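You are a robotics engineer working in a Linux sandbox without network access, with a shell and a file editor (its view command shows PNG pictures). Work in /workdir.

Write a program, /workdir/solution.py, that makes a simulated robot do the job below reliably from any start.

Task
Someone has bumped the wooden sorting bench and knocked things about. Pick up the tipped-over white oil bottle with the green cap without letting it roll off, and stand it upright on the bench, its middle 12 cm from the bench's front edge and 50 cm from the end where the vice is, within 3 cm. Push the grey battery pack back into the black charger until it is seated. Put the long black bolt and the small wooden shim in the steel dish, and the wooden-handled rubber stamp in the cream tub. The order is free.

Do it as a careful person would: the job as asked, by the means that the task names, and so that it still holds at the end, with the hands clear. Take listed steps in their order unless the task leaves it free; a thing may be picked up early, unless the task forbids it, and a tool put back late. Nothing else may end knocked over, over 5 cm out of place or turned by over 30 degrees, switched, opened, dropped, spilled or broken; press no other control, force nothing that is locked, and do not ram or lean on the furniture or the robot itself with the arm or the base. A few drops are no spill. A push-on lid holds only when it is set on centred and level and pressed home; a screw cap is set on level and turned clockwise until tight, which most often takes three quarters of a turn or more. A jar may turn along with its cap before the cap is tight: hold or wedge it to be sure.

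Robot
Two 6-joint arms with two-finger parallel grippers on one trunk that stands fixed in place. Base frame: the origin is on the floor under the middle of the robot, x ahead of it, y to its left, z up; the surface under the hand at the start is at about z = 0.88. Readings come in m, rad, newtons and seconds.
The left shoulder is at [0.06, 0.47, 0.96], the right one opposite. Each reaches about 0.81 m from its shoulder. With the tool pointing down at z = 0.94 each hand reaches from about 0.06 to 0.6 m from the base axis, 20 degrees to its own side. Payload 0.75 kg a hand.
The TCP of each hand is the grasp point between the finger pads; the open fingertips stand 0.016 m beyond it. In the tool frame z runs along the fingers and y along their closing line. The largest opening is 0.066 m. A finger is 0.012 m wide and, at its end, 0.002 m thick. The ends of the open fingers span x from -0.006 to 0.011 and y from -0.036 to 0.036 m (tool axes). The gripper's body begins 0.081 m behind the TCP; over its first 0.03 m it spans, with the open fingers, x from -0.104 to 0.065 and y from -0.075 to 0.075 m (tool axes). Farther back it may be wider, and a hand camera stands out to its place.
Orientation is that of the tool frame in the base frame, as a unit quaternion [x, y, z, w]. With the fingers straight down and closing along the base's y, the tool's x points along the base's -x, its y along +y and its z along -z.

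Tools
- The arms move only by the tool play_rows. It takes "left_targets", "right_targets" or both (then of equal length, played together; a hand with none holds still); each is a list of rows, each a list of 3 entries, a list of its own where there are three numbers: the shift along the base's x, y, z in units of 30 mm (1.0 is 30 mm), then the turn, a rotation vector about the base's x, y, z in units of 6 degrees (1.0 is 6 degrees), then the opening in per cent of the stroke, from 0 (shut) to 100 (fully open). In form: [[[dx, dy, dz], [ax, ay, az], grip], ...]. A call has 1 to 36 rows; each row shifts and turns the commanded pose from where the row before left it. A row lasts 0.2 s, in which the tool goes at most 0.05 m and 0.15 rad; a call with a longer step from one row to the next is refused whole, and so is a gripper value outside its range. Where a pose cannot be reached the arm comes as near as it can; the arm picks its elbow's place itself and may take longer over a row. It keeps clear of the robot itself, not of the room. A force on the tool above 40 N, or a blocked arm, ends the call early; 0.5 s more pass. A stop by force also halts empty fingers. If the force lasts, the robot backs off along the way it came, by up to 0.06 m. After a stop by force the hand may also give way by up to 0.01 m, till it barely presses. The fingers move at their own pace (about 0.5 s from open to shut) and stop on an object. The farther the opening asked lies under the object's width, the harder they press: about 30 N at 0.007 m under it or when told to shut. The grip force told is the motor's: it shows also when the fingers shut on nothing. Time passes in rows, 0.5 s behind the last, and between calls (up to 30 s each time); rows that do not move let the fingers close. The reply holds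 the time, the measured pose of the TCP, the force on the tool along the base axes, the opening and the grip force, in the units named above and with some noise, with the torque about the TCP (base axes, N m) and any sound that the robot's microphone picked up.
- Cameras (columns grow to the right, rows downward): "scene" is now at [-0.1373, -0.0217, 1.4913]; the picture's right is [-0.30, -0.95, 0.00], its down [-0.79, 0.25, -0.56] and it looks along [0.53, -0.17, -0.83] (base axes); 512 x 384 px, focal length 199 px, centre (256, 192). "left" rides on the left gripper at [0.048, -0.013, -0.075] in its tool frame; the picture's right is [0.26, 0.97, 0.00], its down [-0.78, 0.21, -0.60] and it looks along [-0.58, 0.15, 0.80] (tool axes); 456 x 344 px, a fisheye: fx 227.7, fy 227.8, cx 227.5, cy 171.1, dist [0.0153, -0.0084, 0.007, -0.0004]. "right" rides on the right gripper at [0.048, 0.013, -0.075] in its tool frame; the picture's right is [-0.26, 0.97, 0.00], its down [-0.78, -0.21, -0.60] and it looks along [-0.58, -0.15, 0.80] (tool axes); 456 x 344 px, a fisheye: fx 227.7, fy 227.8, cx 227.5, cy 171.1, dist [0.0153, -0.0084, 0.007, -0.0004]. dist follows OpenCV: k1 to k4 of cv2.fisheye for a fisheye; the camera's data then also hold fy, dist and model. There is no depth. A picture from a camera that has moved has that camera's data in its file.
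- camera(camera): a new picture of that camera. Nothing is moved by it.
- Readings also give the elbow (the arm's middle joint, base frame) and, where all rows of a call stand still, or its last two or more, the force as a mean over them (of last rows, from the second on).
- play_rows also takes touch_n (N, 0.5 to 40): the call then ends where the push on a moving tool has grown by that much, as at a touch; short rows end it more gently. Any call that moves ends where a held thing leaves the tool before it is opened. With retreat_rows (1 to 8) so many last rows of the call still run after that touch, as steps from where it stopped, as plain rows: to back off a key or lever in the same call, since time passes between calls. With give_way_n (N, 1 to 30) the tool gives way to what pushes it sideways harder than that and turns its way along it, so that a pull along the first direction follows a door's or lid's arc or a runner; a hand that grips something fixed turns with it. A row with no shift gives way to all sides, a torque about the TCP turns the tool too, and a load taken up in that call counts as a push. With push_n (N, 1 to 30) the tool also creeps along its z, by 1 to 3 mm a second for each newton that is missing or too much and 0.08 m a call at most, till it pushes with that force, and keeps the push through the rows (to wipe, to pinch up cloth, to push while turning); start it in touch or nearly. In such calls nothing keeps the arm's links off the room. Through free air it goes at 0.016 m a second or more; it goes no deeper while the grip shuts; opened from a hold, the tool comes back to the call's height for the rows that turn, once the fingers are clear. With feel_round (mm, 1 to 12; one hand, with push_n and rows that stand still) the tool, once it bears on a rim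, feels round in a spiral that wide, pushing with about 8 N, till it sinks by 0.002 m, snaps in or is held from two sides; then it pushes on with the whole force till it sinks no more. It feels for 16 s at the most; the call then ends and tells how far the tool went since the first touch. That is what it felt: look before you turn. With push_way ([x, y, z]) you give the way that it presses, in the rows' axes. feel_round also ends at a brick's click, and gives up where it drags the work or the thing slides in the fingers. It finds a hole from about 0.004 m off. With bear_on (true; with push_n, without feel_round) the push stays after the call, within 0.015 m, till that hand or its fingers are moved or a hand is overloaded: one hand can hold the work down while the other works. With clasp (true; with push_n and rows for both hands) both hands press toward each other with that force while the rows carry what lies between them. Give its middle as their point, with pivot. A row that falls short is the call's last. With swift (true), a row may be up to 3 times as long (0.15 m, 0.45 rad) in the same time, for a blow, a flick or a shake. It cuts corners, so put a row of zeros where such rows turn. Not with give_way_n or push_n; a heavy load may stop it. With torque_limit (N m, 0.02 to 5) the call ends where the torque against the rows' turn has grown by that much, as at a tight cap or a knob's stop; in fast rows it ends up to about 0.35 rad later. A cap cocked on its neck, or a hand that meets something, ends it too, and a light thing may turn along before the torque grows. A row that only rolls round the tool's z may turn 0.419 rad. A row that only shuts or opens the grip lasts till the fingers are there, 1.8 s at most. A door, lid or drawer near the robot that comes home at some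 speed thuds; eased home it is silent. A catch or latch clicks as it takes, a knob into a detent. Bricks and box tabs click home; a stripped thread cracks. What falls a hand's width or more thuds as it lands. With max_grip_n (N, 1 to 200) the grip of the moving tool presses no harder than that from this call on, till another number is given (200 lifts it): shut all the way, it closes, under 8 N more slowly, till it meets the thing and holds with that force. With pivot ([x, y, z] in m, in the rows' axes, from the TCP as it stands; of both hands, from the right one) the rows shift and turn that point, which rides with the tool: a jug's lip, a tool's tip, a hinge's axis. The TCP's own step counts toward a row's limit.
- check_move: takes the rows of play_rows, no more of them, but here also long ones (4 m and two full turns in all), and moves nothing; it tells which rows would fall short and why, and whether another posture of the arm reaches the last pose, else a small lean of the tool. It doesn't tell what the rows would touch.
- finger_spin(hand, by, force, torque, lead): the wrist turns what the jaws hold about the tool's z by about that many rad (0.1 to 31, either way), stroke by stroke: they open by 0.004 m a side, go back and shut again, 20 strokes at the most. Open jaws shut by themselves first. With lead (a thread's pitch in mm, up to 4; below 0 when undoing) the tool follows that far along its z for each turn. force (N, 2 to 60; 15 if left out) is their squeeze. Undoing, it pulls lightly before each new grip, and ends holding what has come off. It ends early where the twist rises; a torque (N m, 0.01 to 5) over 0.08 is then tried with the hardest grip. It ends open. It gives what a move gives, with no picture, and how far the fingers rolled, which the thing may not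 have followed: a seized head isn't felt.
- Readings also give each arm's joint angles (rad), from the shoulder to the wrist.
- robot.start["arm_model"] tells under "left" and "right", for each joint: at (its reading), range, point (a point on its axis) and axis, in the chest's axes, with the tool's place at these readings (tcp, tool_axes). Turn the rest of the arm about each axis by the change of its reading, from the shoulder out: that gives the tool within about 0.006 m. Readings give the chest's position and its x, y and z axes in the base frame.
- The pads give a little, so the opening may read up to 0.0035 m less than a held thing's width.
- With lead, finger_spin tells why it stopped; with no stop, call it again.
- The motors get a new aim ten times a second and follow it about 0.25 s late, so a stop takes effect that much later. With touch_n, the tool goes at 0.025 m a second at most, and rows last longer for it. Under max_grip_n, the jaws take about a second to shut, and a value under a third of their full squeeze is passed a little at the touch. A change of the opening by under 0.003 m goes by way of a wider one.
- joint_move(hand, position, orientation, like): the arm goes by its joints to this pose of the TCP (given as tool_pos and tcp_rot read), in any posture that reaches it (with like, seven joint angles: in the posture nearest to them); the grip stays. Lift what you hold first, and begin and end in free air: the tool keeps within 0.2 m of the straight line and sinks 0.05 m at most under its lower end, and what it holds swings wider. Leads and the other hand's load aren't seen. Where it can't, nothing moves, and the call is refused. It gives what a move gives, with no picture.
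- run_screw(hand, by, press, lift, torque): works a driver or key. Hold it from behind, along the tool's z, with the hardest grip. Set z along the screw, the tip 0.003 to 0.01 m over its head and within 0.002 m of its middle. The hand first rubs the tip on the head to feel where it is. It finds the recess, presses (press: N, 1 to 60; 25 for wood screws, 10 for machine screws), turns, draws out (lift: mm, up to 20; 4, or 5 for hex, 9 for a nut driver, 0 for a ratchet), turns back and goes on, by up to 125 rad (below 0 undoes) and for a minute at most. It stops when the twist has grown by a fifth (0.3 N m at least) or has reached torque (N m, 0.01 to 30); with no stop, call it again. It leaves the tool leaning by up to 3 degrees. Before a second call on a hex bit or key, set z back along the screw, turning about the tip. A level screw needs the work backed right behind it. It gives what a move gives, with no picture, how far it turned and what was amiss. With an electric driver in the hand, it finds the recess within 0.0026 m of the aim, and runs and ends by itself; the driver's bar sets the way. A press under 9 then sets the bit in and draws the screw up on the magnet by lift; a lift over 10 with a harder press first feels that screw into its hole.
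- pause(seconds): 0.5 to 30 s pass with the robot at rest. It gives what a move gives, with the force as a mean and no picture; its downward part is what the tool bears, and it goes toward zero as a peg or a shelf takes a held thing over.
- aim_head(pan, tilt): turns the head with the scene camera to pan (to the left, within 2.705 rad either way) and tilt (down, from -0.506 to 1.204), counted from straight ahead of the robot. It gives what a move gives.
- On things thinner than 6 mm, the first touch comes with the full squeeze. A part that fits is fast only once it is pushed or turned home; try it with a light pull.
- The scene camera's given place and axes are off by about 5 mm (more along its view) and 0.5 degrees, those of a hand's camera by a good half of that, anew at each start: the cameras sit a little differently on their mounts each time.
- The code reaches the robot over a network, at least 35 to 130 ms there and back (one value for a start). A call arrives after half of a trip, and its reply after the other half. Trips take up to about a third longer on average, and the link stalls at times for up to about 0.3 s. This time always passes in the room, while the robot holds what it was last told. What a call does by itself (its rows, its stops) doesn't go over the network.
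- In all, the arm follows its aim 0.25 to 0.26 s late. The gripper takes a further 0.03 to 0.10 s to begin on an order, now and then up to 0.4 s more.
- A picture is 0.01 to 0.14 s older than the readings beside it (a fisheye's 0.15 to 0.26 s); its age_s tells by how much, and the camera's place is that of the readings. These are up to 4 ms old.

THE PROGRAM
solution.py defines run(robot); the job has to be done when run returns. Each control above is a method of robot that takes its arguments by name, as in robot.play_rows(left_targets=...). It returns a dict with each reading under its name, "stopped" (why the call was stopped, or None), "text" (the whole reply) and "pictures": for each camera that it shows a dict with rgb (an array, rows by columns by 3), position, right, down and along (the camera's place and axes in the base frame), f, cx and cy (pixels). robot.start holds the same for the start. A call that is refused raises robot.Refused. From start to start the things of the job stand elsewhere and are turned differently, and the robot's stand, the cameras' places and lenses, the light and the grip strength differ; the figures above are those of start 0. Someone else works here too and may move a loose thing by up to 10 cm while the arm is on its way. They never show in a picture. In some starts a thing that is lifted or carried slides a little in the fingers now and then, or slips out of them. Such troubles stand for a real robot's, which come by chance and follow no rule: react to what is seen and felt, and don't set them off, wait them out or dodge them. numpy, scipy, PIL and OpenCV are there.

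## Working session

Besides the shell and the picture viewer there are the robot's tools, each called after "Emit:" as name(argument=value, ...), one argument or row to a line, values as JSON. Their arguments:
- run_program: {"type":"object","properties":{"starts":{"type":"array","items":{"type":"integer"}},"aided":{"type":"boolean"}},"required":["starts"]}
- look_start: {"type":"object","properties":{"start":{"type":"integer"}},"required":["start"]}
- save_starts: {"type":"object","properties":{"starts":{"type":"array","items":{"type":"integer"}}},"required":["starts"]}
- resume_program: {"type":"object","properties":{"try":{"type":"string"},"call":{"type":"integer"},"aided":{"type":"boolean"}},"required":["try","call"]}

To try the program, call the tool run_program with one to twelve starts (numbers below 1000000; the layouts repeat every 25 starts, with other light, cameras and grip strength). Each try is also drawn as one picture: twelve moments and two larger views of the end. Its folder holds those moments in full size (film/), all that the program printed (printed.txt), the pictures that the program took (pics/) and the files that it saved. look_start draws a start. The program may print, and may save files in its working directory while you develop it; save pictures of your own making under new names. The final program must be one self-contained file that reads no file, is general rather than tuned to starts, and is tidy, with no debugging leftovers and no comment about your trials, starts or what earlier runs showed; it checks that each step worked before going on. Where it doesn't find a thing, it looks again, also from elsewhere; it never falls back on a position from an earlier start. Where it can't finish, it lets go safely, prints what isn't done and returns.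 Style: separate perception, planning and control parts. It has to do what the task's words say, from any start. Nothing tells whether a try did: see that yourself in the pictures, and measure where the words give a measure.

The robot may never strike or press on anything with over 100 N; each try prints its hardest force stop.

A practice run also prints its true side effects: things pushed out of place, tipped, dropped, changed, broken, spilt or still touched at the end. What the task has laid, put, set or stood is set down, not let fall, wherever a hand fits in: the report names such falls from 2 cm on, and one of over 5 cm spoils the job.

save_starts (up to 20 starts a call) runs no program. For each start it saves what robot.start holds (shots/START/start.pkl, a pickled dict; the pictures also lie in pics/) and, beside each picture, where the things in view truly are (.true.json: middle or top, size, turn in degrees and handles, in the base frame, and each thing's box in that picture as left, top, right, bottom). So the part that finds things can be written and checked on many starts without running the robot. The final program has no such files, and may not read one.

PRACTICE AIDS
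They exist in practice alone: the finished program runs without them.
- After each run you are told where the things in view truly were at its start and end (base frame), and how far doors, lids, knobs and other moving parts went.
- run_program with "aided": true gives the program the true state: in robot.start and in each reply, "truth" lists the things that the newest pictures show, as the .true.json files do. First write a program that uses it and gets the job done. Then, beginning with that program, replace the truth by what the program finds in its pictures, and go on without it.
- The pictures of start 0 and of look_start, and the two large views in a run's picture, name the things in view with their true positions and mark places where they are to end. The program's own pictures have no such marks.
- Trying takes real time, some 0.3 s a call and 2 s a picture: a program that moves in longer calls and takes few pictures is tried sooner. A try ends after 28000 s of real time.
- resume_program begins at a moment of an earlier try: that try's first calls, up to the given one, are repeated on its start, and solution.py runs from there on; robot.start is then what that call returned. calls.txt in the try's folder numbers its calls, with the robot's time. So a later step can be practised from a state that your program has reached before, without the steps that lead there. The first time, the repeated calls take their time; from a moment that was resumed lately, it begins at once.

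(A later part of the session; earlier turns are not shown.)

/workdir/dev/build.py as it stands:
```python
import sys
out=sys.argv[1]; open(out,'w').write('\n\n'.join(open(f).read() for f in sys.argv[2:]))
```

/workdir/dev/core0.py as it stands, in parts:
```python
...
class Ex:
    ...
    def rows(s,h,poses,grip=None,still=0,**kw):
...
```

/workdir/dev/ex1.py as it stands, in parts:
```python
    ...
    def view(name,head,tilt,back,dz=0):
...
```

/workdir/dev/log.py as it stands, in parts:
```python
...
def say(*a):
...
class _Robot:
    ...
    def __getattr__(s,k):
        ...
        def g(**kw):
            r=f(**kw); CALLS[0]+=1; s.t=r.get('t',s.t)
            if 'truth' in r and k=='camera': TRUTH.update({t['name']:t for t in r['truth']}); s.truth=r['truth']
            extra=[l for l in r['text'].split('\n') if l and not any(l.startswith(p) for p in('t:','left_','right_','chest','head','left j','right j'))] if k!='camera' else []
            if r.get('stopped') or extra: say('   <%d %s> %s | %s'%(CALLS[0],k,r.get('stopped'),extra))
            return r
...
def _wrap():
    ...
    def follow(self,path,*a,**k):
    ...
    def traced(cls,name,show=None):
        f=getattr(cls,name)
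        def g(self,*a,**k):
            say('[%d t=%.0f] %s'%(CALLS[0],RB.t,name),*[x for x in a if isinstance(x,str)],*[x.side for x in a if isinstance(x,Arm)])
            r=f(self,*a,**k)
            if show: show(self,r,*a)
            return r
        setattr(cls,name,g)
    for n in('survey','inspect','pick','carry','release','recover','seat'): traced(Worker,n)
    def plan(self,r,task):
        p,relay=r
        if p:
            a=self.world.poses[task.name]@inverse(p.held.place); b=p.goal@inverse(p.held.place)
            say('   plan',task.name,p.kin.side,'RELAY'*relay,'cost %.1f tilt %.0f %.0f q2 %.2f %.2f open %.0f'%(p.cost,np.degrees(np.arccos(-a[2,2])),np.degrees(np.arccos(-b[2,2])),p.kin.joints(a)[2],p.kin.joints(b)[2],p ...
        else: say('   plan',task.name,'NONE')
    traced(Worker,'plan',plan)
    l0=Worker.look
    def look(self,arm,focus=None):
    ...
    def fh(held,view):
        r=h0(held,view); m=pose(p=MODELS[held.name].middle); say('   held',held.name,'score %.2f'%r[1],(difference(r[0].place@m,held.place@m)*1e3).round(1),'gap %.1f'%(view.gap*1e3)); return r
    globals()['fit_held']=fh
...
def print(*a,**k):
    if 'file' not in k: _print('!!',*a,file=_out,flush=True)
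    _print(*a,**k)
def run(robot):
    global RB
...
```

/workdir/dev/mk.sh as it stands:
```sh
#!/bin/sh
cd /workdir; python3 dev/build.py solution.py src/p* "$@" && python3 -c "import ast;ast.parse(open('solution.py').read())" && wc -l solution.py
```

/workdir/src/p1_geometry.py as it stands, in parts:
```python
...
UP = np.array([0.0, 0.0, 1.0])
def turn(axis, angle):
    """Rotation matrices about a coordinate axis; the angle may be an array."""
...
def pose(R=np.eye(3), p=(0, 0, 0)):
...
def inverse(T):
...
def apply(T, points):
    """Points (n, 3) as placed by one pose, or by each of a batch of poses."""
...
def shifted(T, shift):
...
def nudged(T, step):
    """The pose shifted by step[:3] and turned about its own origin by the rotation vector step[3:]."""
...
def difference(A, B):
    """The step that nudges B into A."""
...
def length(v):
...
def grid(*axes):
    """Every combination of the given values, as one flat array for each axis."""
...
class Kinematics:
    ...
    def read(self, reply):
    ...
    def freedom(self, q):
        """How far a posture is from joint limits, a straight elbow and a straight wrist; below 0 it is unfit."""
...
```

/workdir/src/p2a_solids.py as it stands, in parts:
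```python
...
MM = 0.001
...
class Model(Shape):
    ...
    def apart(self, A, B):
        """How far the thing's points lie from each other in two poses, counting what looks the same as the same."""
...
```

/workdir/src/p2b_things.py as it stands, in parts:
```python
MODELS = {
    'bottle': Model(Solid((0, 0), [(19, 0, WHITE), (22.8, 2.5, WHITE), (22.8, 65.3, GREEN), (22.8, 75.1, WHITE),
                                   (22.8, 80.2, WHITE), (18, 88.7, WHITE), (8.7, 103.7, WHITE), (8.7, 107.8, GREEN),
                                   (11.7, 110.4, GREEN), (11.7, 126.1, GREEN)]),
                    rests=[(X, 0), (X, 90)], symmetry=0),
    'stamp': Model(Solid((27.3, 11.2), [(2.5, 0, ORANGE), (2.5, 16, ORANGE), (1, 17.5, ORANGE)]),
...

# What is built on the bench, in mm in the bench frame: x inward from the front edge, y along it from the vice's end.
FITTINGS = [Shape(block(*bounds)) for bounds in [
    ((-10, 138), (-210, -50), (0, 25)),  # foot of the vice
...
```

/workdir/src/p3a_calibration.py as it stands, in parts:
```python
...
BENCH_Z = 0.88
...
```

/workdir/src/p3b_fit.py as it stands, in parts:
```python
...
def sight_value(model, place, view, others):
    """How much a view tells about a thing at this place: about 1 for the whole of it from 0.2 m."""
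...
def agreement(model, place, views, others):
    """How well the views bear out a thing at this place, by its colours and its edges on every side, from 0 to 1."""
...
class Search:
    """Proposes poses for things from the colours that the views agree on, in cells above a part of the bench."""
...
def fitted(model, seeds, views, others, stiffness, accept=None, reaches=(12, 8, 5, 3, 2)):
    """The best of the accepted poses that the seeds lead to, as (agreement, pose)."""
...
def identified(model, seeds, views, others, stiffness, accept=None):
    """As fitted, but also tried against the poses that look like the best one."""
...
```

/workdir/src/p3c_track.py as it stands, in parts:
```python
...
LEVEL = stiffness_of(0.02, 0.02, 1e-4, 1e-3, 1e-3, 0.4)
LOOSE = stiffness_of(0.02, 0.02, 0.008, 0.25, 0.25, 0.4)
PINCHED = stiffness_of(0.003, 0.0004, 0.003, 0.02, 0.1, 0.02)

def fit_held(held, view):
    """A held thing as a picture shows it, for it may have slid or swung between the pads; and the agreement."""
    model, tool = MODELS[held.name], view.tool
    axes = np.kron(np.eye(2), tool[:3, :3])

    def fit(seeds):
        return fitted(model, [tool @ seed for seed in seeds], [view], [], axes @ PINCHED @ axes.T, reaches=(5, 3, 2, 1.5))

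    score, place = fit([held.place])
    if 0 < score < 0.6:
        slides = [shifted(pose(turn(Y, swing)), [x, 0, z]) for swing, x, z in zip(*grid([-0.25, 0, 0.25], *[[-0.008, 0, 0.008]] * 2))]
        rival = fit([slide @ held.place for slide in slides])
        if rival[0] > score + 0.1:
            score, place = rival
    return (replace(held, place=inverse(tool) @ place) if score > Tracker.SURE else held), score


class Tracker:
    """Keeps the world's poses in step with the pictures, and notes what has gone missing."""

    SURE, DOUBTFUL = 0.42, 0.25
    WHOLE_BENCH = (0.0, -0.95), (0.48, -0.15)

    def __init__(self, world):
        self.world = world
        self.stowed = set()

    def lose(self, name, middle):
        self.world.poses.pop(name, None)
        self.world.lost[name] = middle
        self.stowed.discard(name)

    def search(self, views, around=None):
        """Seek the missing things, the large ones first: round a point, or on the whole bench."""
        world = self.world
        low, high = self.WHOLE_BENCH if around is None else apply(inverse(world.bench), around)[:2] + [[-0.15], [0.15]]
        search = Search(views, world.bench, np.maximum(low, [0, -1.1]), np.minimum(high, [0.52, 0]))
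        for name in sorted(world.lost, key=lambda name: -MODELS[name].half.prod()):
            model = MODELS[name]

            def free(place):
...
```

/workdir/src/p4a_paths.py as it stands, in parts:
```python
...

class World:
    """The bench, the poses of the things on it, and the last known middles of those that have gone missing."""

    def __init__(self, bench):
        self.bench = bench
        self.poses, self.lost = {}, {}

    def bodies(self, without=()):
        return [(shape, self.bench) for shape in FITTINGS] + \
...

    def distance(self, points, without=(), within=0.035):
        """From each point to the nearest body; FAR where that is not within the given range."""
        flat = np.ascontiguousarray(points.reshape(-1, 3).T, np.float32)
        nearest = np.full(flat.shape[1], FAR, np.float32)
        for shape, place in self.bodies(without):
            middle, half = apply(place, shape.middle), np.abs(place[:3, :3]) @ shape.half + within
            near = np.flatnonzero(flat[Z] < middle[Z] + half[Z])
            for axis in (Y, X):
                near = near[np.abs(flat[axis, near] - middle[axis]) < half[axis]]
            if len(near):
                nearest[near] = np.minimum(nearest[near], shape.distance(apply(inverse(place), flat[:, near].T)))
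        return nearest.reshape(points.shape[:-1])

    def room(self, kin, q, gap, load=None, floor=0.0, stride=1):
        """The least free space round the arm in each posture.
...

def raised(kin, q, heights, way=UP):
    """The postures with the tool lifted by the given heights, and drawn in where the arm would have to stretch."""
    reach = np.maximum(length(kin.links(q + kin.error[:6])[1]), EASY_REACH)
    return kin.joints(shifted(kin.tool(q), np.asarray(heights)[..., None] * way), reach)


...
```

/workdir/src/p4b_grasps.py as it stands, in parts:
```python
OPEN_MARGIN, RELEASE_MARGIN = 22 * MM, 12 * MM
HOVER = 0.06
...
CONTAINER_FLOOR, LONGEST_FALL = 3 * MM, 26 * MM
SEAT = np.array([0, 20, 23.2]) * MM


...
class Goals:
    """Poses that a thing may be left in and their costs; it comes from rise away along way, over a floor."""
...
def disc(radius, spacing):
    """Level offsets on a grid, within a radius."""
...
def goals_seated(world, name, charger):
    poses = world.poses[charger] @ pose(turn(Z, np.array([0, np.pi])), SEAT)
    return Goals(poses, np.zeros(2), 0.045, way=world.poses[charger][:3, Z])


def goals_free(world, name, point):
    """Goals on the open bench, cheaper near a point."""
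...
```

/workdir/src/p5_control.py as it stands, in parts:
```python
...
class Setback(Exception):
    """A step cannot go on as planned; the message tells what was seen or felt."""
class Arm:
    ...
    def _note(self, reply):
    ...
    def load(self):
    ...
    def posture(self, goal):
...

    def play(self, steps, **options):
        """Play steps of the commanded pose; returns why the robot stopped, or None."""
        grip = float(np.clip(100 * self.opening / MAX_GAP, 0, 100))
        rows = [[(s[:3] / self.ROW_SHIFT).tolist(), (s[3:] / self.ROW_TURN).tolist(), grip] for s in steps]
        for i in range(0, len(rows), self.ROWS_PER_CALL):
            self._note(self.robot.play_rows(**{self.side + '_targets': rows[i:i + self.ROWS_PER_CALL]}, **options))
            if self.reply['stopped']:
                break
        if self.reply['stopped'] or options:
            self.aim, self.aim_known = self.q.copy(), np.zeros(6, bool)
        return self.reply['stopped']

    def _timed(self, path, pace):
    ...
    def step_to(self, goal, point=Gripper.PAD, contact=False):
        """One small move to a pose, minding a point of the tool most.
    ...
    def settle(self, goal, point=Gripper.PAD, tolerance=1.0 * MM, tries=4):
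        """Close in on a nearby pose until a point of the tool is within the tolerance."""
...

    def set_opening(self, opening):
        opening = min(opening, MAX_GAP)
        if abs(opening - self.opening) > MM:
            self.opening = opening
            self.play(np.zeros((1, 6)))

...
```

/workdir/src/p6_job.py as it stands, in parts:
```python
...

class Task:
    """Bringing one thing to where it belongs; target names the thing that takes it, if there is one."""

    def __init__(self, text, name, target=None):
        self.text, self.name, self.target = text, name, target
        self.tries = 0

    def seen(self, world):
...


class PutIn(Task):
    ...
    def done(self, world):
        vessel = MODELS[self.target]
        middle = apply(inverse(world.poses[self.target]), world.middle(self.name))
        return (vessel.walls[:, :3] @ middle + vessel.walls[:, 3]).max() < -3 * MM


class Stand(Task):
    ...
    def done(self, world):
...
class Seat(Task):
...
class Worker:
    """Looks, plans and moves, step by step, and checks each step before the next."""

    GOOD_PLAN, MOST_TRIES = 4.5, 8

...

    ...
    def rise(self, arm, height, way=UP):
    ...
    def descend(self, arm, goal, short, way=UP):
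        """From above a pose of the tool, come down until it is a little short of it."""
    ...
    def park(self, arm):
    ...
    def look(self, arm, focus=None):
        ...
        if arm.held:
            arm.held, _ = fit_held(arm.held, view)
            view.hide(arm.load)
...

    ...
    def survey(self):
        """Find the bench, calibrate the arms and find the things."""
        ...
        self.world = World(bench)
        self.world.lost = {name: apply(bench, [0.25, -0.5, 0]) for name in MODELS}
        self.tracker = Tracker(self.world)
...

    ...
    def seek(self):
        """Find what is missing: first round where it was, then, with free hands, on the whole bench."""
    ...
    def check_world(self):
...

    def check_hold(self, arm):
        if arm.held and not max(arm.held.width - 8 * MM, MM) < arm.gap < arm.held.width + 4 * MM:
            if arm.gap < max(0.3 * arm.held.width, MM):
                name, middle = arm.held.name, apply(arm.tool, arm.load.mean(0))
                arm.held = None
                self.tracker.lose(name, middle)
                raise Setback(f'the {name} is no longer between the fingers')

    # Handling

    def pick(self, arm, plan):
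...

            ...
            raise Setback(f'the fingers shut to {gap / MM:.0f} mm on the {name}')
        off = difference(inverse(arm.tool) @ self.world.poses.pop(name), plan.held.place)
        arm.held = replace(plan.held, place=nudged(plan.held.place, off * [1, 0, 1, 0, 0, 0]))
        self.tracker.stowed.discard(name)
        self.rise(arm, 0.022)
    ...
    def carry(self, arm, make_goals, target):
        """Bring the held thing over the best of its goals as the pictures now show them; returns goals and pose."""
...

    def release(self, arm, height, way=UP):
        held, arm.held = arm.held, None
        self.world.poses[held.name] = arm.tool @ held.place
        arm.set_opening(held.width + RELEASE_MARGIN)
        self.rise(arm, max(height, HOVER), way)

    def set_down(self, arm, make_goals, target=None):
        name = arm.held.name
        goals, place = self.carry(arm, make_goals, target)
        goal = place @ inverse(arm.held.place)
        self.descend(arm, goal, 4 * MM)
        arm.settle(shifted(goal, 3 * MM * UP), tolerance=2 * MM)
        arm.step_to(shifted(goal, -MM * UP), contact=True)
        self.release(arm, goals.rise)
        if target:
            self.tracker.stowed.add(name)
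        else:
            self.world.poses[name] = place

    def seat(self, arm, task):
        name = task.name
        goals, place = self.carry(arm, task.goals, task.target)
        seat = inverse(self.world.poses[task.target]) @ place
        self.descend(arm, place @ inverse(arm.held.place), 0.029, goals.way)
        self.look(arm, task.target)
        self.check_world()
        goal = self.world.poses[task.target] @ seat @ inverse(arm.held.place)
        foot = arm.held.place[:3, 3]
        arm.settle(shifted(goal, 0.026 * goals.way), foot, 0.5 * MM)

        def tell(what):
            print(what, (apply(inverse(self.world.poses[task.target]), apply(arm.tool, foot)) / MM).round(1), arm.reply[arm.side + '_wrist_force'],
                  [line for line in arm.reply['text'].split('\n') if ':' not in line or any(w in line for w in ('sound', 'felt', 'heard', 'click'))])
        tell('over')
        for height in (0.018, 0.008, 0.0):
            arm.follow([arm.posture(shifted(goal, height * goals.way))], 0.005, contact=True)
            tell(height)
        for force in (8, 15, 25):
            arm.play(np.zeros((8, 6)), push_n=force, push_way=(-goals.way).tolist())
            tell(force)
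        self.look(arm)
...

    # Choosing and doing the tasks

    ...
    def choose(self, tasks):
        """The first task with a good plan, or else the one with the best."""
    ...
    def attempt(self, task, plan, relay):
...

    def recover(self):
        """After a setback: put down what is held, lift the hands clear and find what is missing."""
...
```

```bash
cd /workdir; python3 - <<'E'
import re
p='src/p3c_track.py'; s=open(p).read()
a=s.index('def fit_held'); 
s=s[:a]+'''def fit_held(held, view):
    """A held thing as a picture shows it if it has slid or swung between the pads; otherwise as it was."""
    model, tool = MODELS[held.name], view.tool
    axes = np.kron(np.eye(2), tool[:3, :3])

    def fit(seeds):
        return fitted(model, [tool @ seed for seed in seeds], [view], [], axes @ PINCHED @ axes.T, reaches=(5, 3, 2, 1.5))

    score, place = fit([held.place])
    if 0 < score < 0.6:
        swings, xs, zs = grid([-0.25, 0, 0.25], [-0.008, 0, 0.008], [-0.008, 0, 0.008])
        rival = fit(pose(turn(Y, swings), np.c_[xs, 0 * xs, zs]) @ held.place)
        if rival[0] > score + 0.1:
            score, place = rival
    if score > Tracker.SURE and model.apart(place, tool @ held.place) > 3.5 * MM:
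        return replace(held, place=inverse(tool) @ place)
    return held


class Tracker:
    """Keeps the world's poses in step with the pictures, and notes what has gone missing.

    A thing that lies in another one is stowed: it is taken to move with its holder.
    """

    SURE, DOUBTFUL = 0.42, 0.25
    WHOLE_BENCH = (0.0, -0.95), (0.48, -0.15)

    def __init__(self, world):
        self.world = world
        self.stowed = {}

    def note(self, name, place):
        world = self.world
        self.forget(name)
        world.poses[name] = place
        for other, (holder, relative) in self.stowed.items():
            if holder == name:
                world.poses[other] = place @ relative
        for holder in HOLDERS:
            if name not in HOLDERS and holder in world.poses and world.holds(holder, name):
                self.stowed[name] = holder, inverse(world.poses[holder]) @ place

    def forget(self, name):
        for table in (self.world.poses, self.world.lost, self.stowed):
            table.pop(name, None)

    def lose(self, name, middle):
        self.forget(name)
        self.world.lost[name] = middle

    def search(self, views, around=None):
        """Seek the missing things, the large ones first: round a point, or on the whole bench."""
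        world = self.world
        low, high = self.WHOLE_BENCH if around is None else apply(inverse(world.bench), around)[:2] + [[-0.15], [0.15]]
        search = Search(views, world.bench, np.maximum(low, [0, -1.1]), np.minimum(high, [0.52, 0]))
        for name in sorted(world.lost, key=lambda name: -MODELS[name].half.prod()):
            model = MODELS[name]

            def free(place):
                return (world.distance(apply(place, model.points)) < 3 * MM).mean() < 0.25

            seeds = search.seeds(model, 8, free)
            for stiffness in (model.unrest, LOOSE):
                score, place = identified(model, seeds, views, world.bodies(), stiffness, free)
                if score > self.SURE:
                    self.note(name, place)
                    break

    def confirm(self, name, views):
        """Refit a thing to views from several sides; if they, or the last of them, don't bear it out, it is missing."""
        model, others, known = MODELS[name], self.world.bodies([name]), self.world.poses[name]
        if name in self.stowed:
            seeds = [nudged(known, step) for step in np.vstack([np.zeros(6), np.eye(6)[:2] * 0.012, np.eye(6)[:2] * -0.012])]
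            score, place = fitted(model, seeds, views, others, LOOSE)
        else:
            score, place = identified(model, [known], views, others, model.unrest)
        if score > self.SURE and not self._absent(name, place, views[-1]):
            self.note(name, place)
        else:
            self.lose(name, self.world.middle(name))

    def watch(self, view, focus=None):
        """Refit the thing in focus to one view, and any other that it shows out of place."""
        for name in [name for name in self.world.poses if name not in self.stowed or name == focus]:
            model, others, known = MODELS[name], self.world.bodies([name]), self.world.poses[name]
            if name == focus or self._absent(name, known, view):
                score, place = fitted(model, [known], [view], others, LEVEL, reaches=(8, 5, 3, 2, 1.5))
                if score > self.SURE:
                    self.note(name, place)
                elif score < self.DOUBTFUL and self._absent(name, known, view):
                    self.lose(name, self.world.middle(name))

    def _absent(self, name, place, view):
        model, others = MODELS[name], self.world.bodies([name])
        return sight_value(model, place, view, others) > 0.3 and agreement(model, place, [view], others) < self.DOUBTFUL
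'''
open(p,'w').write(s)

p='src/p2b_things.py'; s=open(p).read()
s=s.replace("\n# What is built on the bench","HOLDERS = ('dish', 'tub', 'charger')\n\n# The battery's foot in the charger's frame when it is seated, and how deep the socket is.\nSEAT, SOCKET_DEPTH = np.array([0, 20, 20.2]) * MM, 27 * MM\n\n# What is built on the bench")
# move World into the models part
q='src/p4a_paths.py'; t=open(q).read()
a=t.index('class World:'); b=t.index('def raised(')
world=t[a:b].rstrip('\n')+'\n'
world=world.replace('''    def distance(self, points, without=(), within=0.035):''','''    def holds(self, holder, name):
        """Whether the middle or the foot of a thing lies within the outline of another one."""
        points = apply(inverse(self.poses[holder]) @ self.poses[name], [MODELS[name].middle, np.zeros(3)])
        walls = MODELS[holder].walls
        return (points @ walls[:, :3].T + walls[:, 3]).max(1).min() < -2 * MM

    def distance(self, points, without=(), within=0.035):''')
open(q,'w').write(t[:a]+t[b:])
open(p,'w').write(s+'\n\n'+world)
p='src/p4b_grasps.py'; s=open(p).read()
s=s.replace("SEAT = np.array([0, 20, 23.2]) * MM\n","").replace("Goals(poses, np.zeros(2), 0.045,","Goals(poses, np.zeros(2), SOCKET_DEPTH + 0.02,")
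open(p,'w').write(s)

p='src/p5_control.py'; s=open(p).read()
s=s.replace('''            self._note(self.robot.play_rows(**{self.side + '_targets': rows[i:i + self.ROWS_PER_CALL]}, **options))
            if self.reply['stopped']:
                break
        if self.reply['stopped'] or options:
            self.aim, self.aim_known = self.q.copy(), np.zeros(6, bool)
        return self.reply['stopped']
''','''            try:
                self._note(self.robot.play_rows(**{self.side + '_targets': rows[i:i + self.ROWS_PER_CALL]}))
                trouble = self.reply['stopped']
            except self.robot.Refused as refusal:
                trouble = str(refusal)
            if trouble:
                self.aim, self.aim_known = self.q.copy(), np.zeros(6, bool)
                return trouble
        return None
''').replace("def play(self, steps, **options):","def play(self, steps):")
s=s.replace('''    def set_opening(self, opening):''','''    def press(self, goal, point, way):
        """Push a point of the tool along a way, harder each time and without leaning, until a catch is heard to take."""
        offset, bias = pose(p=point), np.zeros(6)
        for beyond in np.arange(0.004, 0.07, 0.008):
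            aim = nudged(shifted(goal @ offset, beyond * way), bias) @ inverse(offset)
            self.follow([self.posture(aim)], 0.008, contact=True)
            print('   >> press', round(beyond, 3), (difference(goal @ offset, self.tool @ offset) * 1e3).round(1), self.reply[self.side + '_wrist_force'])
            if 'heard' in self.reply['text']:
                return True
            miss = difference(goal @ offset, self.tool @ offset)
            bias += 0.8 * (miss - np.r_[way * (miss[:3] @ way), np.zeros(3)])
        return False

    def relax(self):
        """Stop pushing, and stay where the arm is."""
        self.follow([self.q], contact=True)

    def set_opening(self, opening):''')
open(p,'w').write(s)

p='src/p6_job.py'; s=open(p).read()
s=s.replace('''        vessel = MODELS[self.target]
        middle = apply(inverse(world.poses[self.target]), world.middle(self.name))
        return (vessel.walls[:, :3] @ middle + vessel.walls[:, 3]).max() < -3 * MM
''','''        return world.holds(self.target, self.name)
''')
s=s.replace("arm.held, _ = fit_held(arm.held, view)","arm.held = fit_held(arm.held, view)")
a=s.index('    def check_hold'); b=s.index('    # Handling')
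s=s[:a]+'''    def check_hold(self, arm):
        if arm.held and arm.gap < 0.3 * arm.held.width:
            name = arm.held.name
            self.tracker.lose(name, apply(arm.tool, arm.load.mean(0)))
            arm.held = None
            raise Setback(f'the {name} is no longer between the fingers')

'''+s[b:]
s=s.replace("self.world.poses.pop(name), plan.held.place)","self.world.poses[name], plan.held.place)").replace("self.tracker.stowed.discard(name)","self.tracker.forget(name)")
a=s.index('    def release('); b=s.index('    # Choosing and doing')
s=s[:a]+'''    def release(self, arm, height, way=UP):
        self.check_hold(arm)
        held, arm.held = arm.held, None
        self.tracker.note(held.name, arm.tool @ held.place)
        arm.set_opening(max(held.width, arm.gap) + RELEASE_MARGIN)
        self.rise(arm, max(height, HOVER), way)

    def set_down(self, arm, make_goals, target=None):
        for _ in range(3):
            goals, place = self.carry(arm, make_goals, target)
            held, goal = arm.held, place @ inverse(arm.held.place)
            self.descend(arm, goal, 4 * MM)
            self.look(arm)
            if not self.world.lost and MODELS[held.name].apart(held.place, arm.held.place) < 6 * MM:
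                break
            self.rise(arm, goals.rise)
        else:
            raise Setback(f'the {held.name} or the place for it keeps shifting')
        arm.settle(shifted(goal, 3 * MM * UP), tolerance=2 * MM)
        arm.step_to(shifted(goal, -MM * UP), contact=True)
        self.release(arm, goals.rise)

    def enter_socket(self, arm, charger, seat):
        """Try the held thing's foot on the socket, each time at the likeliest place left, until it goes in."""
        offsets = disc(7 * MM, 0.5 * MM)
        chances = np.exp(-length(offsets) / (2 * MM))
        for _ in range(16):
            self.look(arm, charger)
            self.check_world()
            socket, foot = self.world.poses[charger] @ seat, arm.held.place[:3, 3]

            def over(height):
                return socket @ pose(p=offsets[np.argmax(chances)] + (SOCKET_DEPTH + height) * UP) @ inverse(arm.held.place)

            arm.settle(over(4 * MM), foot, 0.7 * MM)
            arm.step_to(over(-2 * MM), foot, contact=True)
            touched = apply(inverse(socket) @ arm.tool, foot)
            for depth in (7 * MM, 12 * MM):
                arm.step_to(over(-depth), foot, contact=True)
            landed = apply(inverse(socket) @ arm.tool, foot)
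            print('   >> probe', (offsets[np.argmax(chances)] / MM)[:2], (touched / MM).round(1), (landed / MM).round(1))
            if landed[Z] < SOCKET_DEPTH - 6 * MM:
                return socket @ pose(p=landed * [1, 1, 0]) @ inverse(arm.held.place)
            arm.follow([arm.posture(over(7 * MM))], 0.005)
            for tried in (touched, landed):
                chances *= 1 - 0.55 * np.exp(-(length(offsets - tried * [1, 1, 0]) / (1.4 * MM)) ** 2)
        raise Setback('the socket is not felt where it is seen')

    def seat(self, arm, task):
        goals, place = self.carry(arm, task.goals, task.target)
        self.descend(arm, place @ inverse(arm.held.place), SOCKET_DEPTH + 7 * MM, goals.way)
        goal = self.enter_socket(arm, task.target, inverse(self.world.poses[task.target]) @ place)
        foot = arm.held.place[:3, 3]
        arm.follow([arm.posture(shifted(goal, 6 * MM * goals.way))], 0.005, contact=True)
        task.snapped = arm.press(goal, foot, -goals.way)
        arm.relax()
        self.release(arm, HOVER, goals.way)

'''+s[b:]
a=s.index('    def recover(')
s=s[:a]+'''    def lift_clear(self, arm):
        low = BENCH_Z + 0.11 - arm.tool[Z, 3]
        if low > 0.01:
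            self.rise(arm, min(low, HOVER))

    def put_aside(self, arm):
        """Set what is held on a free spot; failing that, lower it onto what lies below and let go."""
        name, here = arm.held.name, arm.tool[:3, 3]
        try:
            self.set_down(arm, lambda world: goals_free(world, name, here))
        except Setback:
            self.check_hold(arm)
            if arm.held:
                path = raised(arm.kin, arm.q, np.arange(0, -0.3, -3 * MM))
                free = self.world.room(arm.kin, np.nan_to_num(path), arm.gap, arm.load) > 0
                arm.follow(path[:max(np.argmin(free & (arm.kin.freedom(path) > -0.08)), 1)], contact=True)
                self.release(arm, HOVER)

    def free_hands(self):
        """Lift the hands clear and put down what they hold."""
        for arm in self.arms.values():
            for _ in range(3):
                try:
                    self.check_hold(arm)
                    self.lift_clear(arm)
                    if arm.held:
                        self.put_aside(arm)
                    break
                except Setback as setback:
                    print(f'While freeing the {arm.side} hand: {setback}.')

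    def step(self, tasks):
        """Find what is missing and make one attempt at a task; returns whether there was one to make."""
        self.seek()
        left = [task for task in tasks if task.tries < self.MOST_TRIES and task.seen(self.world) and not task.done(self.world)]
        task, plan, relay = self.choose(left)
        if task:
            task.tries += 1
            self.attempt(task, plan, relay)
        return task is not None

    def work(self, tasks):
        self.survey()
        last_looks = 1
        for _ in range(self.MOST_STEPS):
            try:
                if not self.step(tasks):
                    unseen = [name for name in MODELS if name not in self.world.poses]
                    if not (unseen and last_looks):
                        return
                    last_looks -= 1
                    self.world.lost = dict.fromkeys(unseen, apply(self.world.bench, BENCH_MIDDLE))
            except Setback as setback:
                print(f'Starting the step afresh: {setback}.')
                self.free_hands()

    def withdraw(self):
        self.free_hands()
        for arm in self.arms.values():
            try:
                self.park(arm)
            except Setback as setback:
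                print(f'The {arm.side} hand stays where it is: {setback}.')


def run(robot):
    tasks = [PutIn('the bolt in the dish', 'bolt', 'dish'), PutIn('the shim in the dish', 'shim', 'dish'),
             PutIn('the stamp in the tub', 'stamp', 'tub'), Seat('the battery seated in the charger', 'battery', 'charger'),
             Stand('the bottle upright at its place', 'bottle')]
    worker = Worker(robot)
    try:
        worker.work(tasks)
    except Exception as trouble:
        print(f'Stopped early: {trouble!r}.')
    worker.withdraw()
    for task in tasks:
        if not (worker.world and task.seen(worker.world) and task.done(worker.world)):
            print(f'Not done: {task.text}.')
'''
s=s.replace("GOOD_PLAN, MOST_TRIES = 4.5, 8","GOOD_PLAN, MOST_TRIES, MOST_STEPS = 4.5, 8, 45")
s=s.replace("{name: apply(bench, [0.25, -0.5, 0]) for name in MODELS}","dict.fromkeys(MODELS, apply(bench, BENCH_MIDDLE))")
s=s.replace("class Task:","BENCH_MIDDLE = np.array([0.25, -0.5, 0])\n\n\nclass Task:",1).replace("=====\n\n\nBENCH_MIDDLE","=====\n\nBENCH_MIDDLE")
open(p,'w').write(s)

p='dev/log.py'; s=open(p).read()
s=s.replace("'recover','seat'","'free_hands','seat','put_aside'")
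s=s.replace("""r=h0(held,view); m=pose(p=MODELS[held.name].middle); say('   held',held.name,'score %.2f'%r[1],(difference(r[0].place@m,held.place@m)*1e3).round(1),'gap %.1f'%(view.gap*1e3)); return r""",
"""r=h0(held,view); m=pose(p=MODELS[held.name].middle); say('   held',held.name,'score %.2f'%agreement(MODELS[held.name],view.tool@r.place,[view],[]),'' if r is held else ('SLID',(difference(r.place@m,held.place@m)*1e3).round(1).tolist()),'gap %.1f'%(view.gap*1e3)); return r""")
s=s.replace("""    if 'file' not in k: _print('!!',*a,file=_out,flush=True)
    _print(*a,**k)""","""    if 'file' not in k: _print('!!',*a,file=_out,flush=True)
    if a and str(a[0]).startswith('Stopped early'): say(_tb.format_exc())
    if not(a and str(a[0]).startswith('   >>')): _print(*a,**k)""")
s=s.replace("if r.get('stopped') or extra: say(","extra=[e[:60] for e in extra if not e.startswith(('stops so far','stopped in'))]\n            if r.get('stopped') or extra: say(")
open(p,'w').write(s)
E
dev/mk.sh dev/log.py
```

```text
2249 solution.py
```

```bash
cd /workdir; python3 - <<'E'
p='src/p6_job.py'; s=open(p).read()
s=s.replace('''        self.release(arm, goals.rise)

    def enter''','''        self.release(arm, goals.rise)
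        if not target:
            self.tracker.note(held.name, place)

    def enter''')
open(p,'w').write(s)
E
dev/mk.sh dev/log.py
```

```text
2251 solution.py
```

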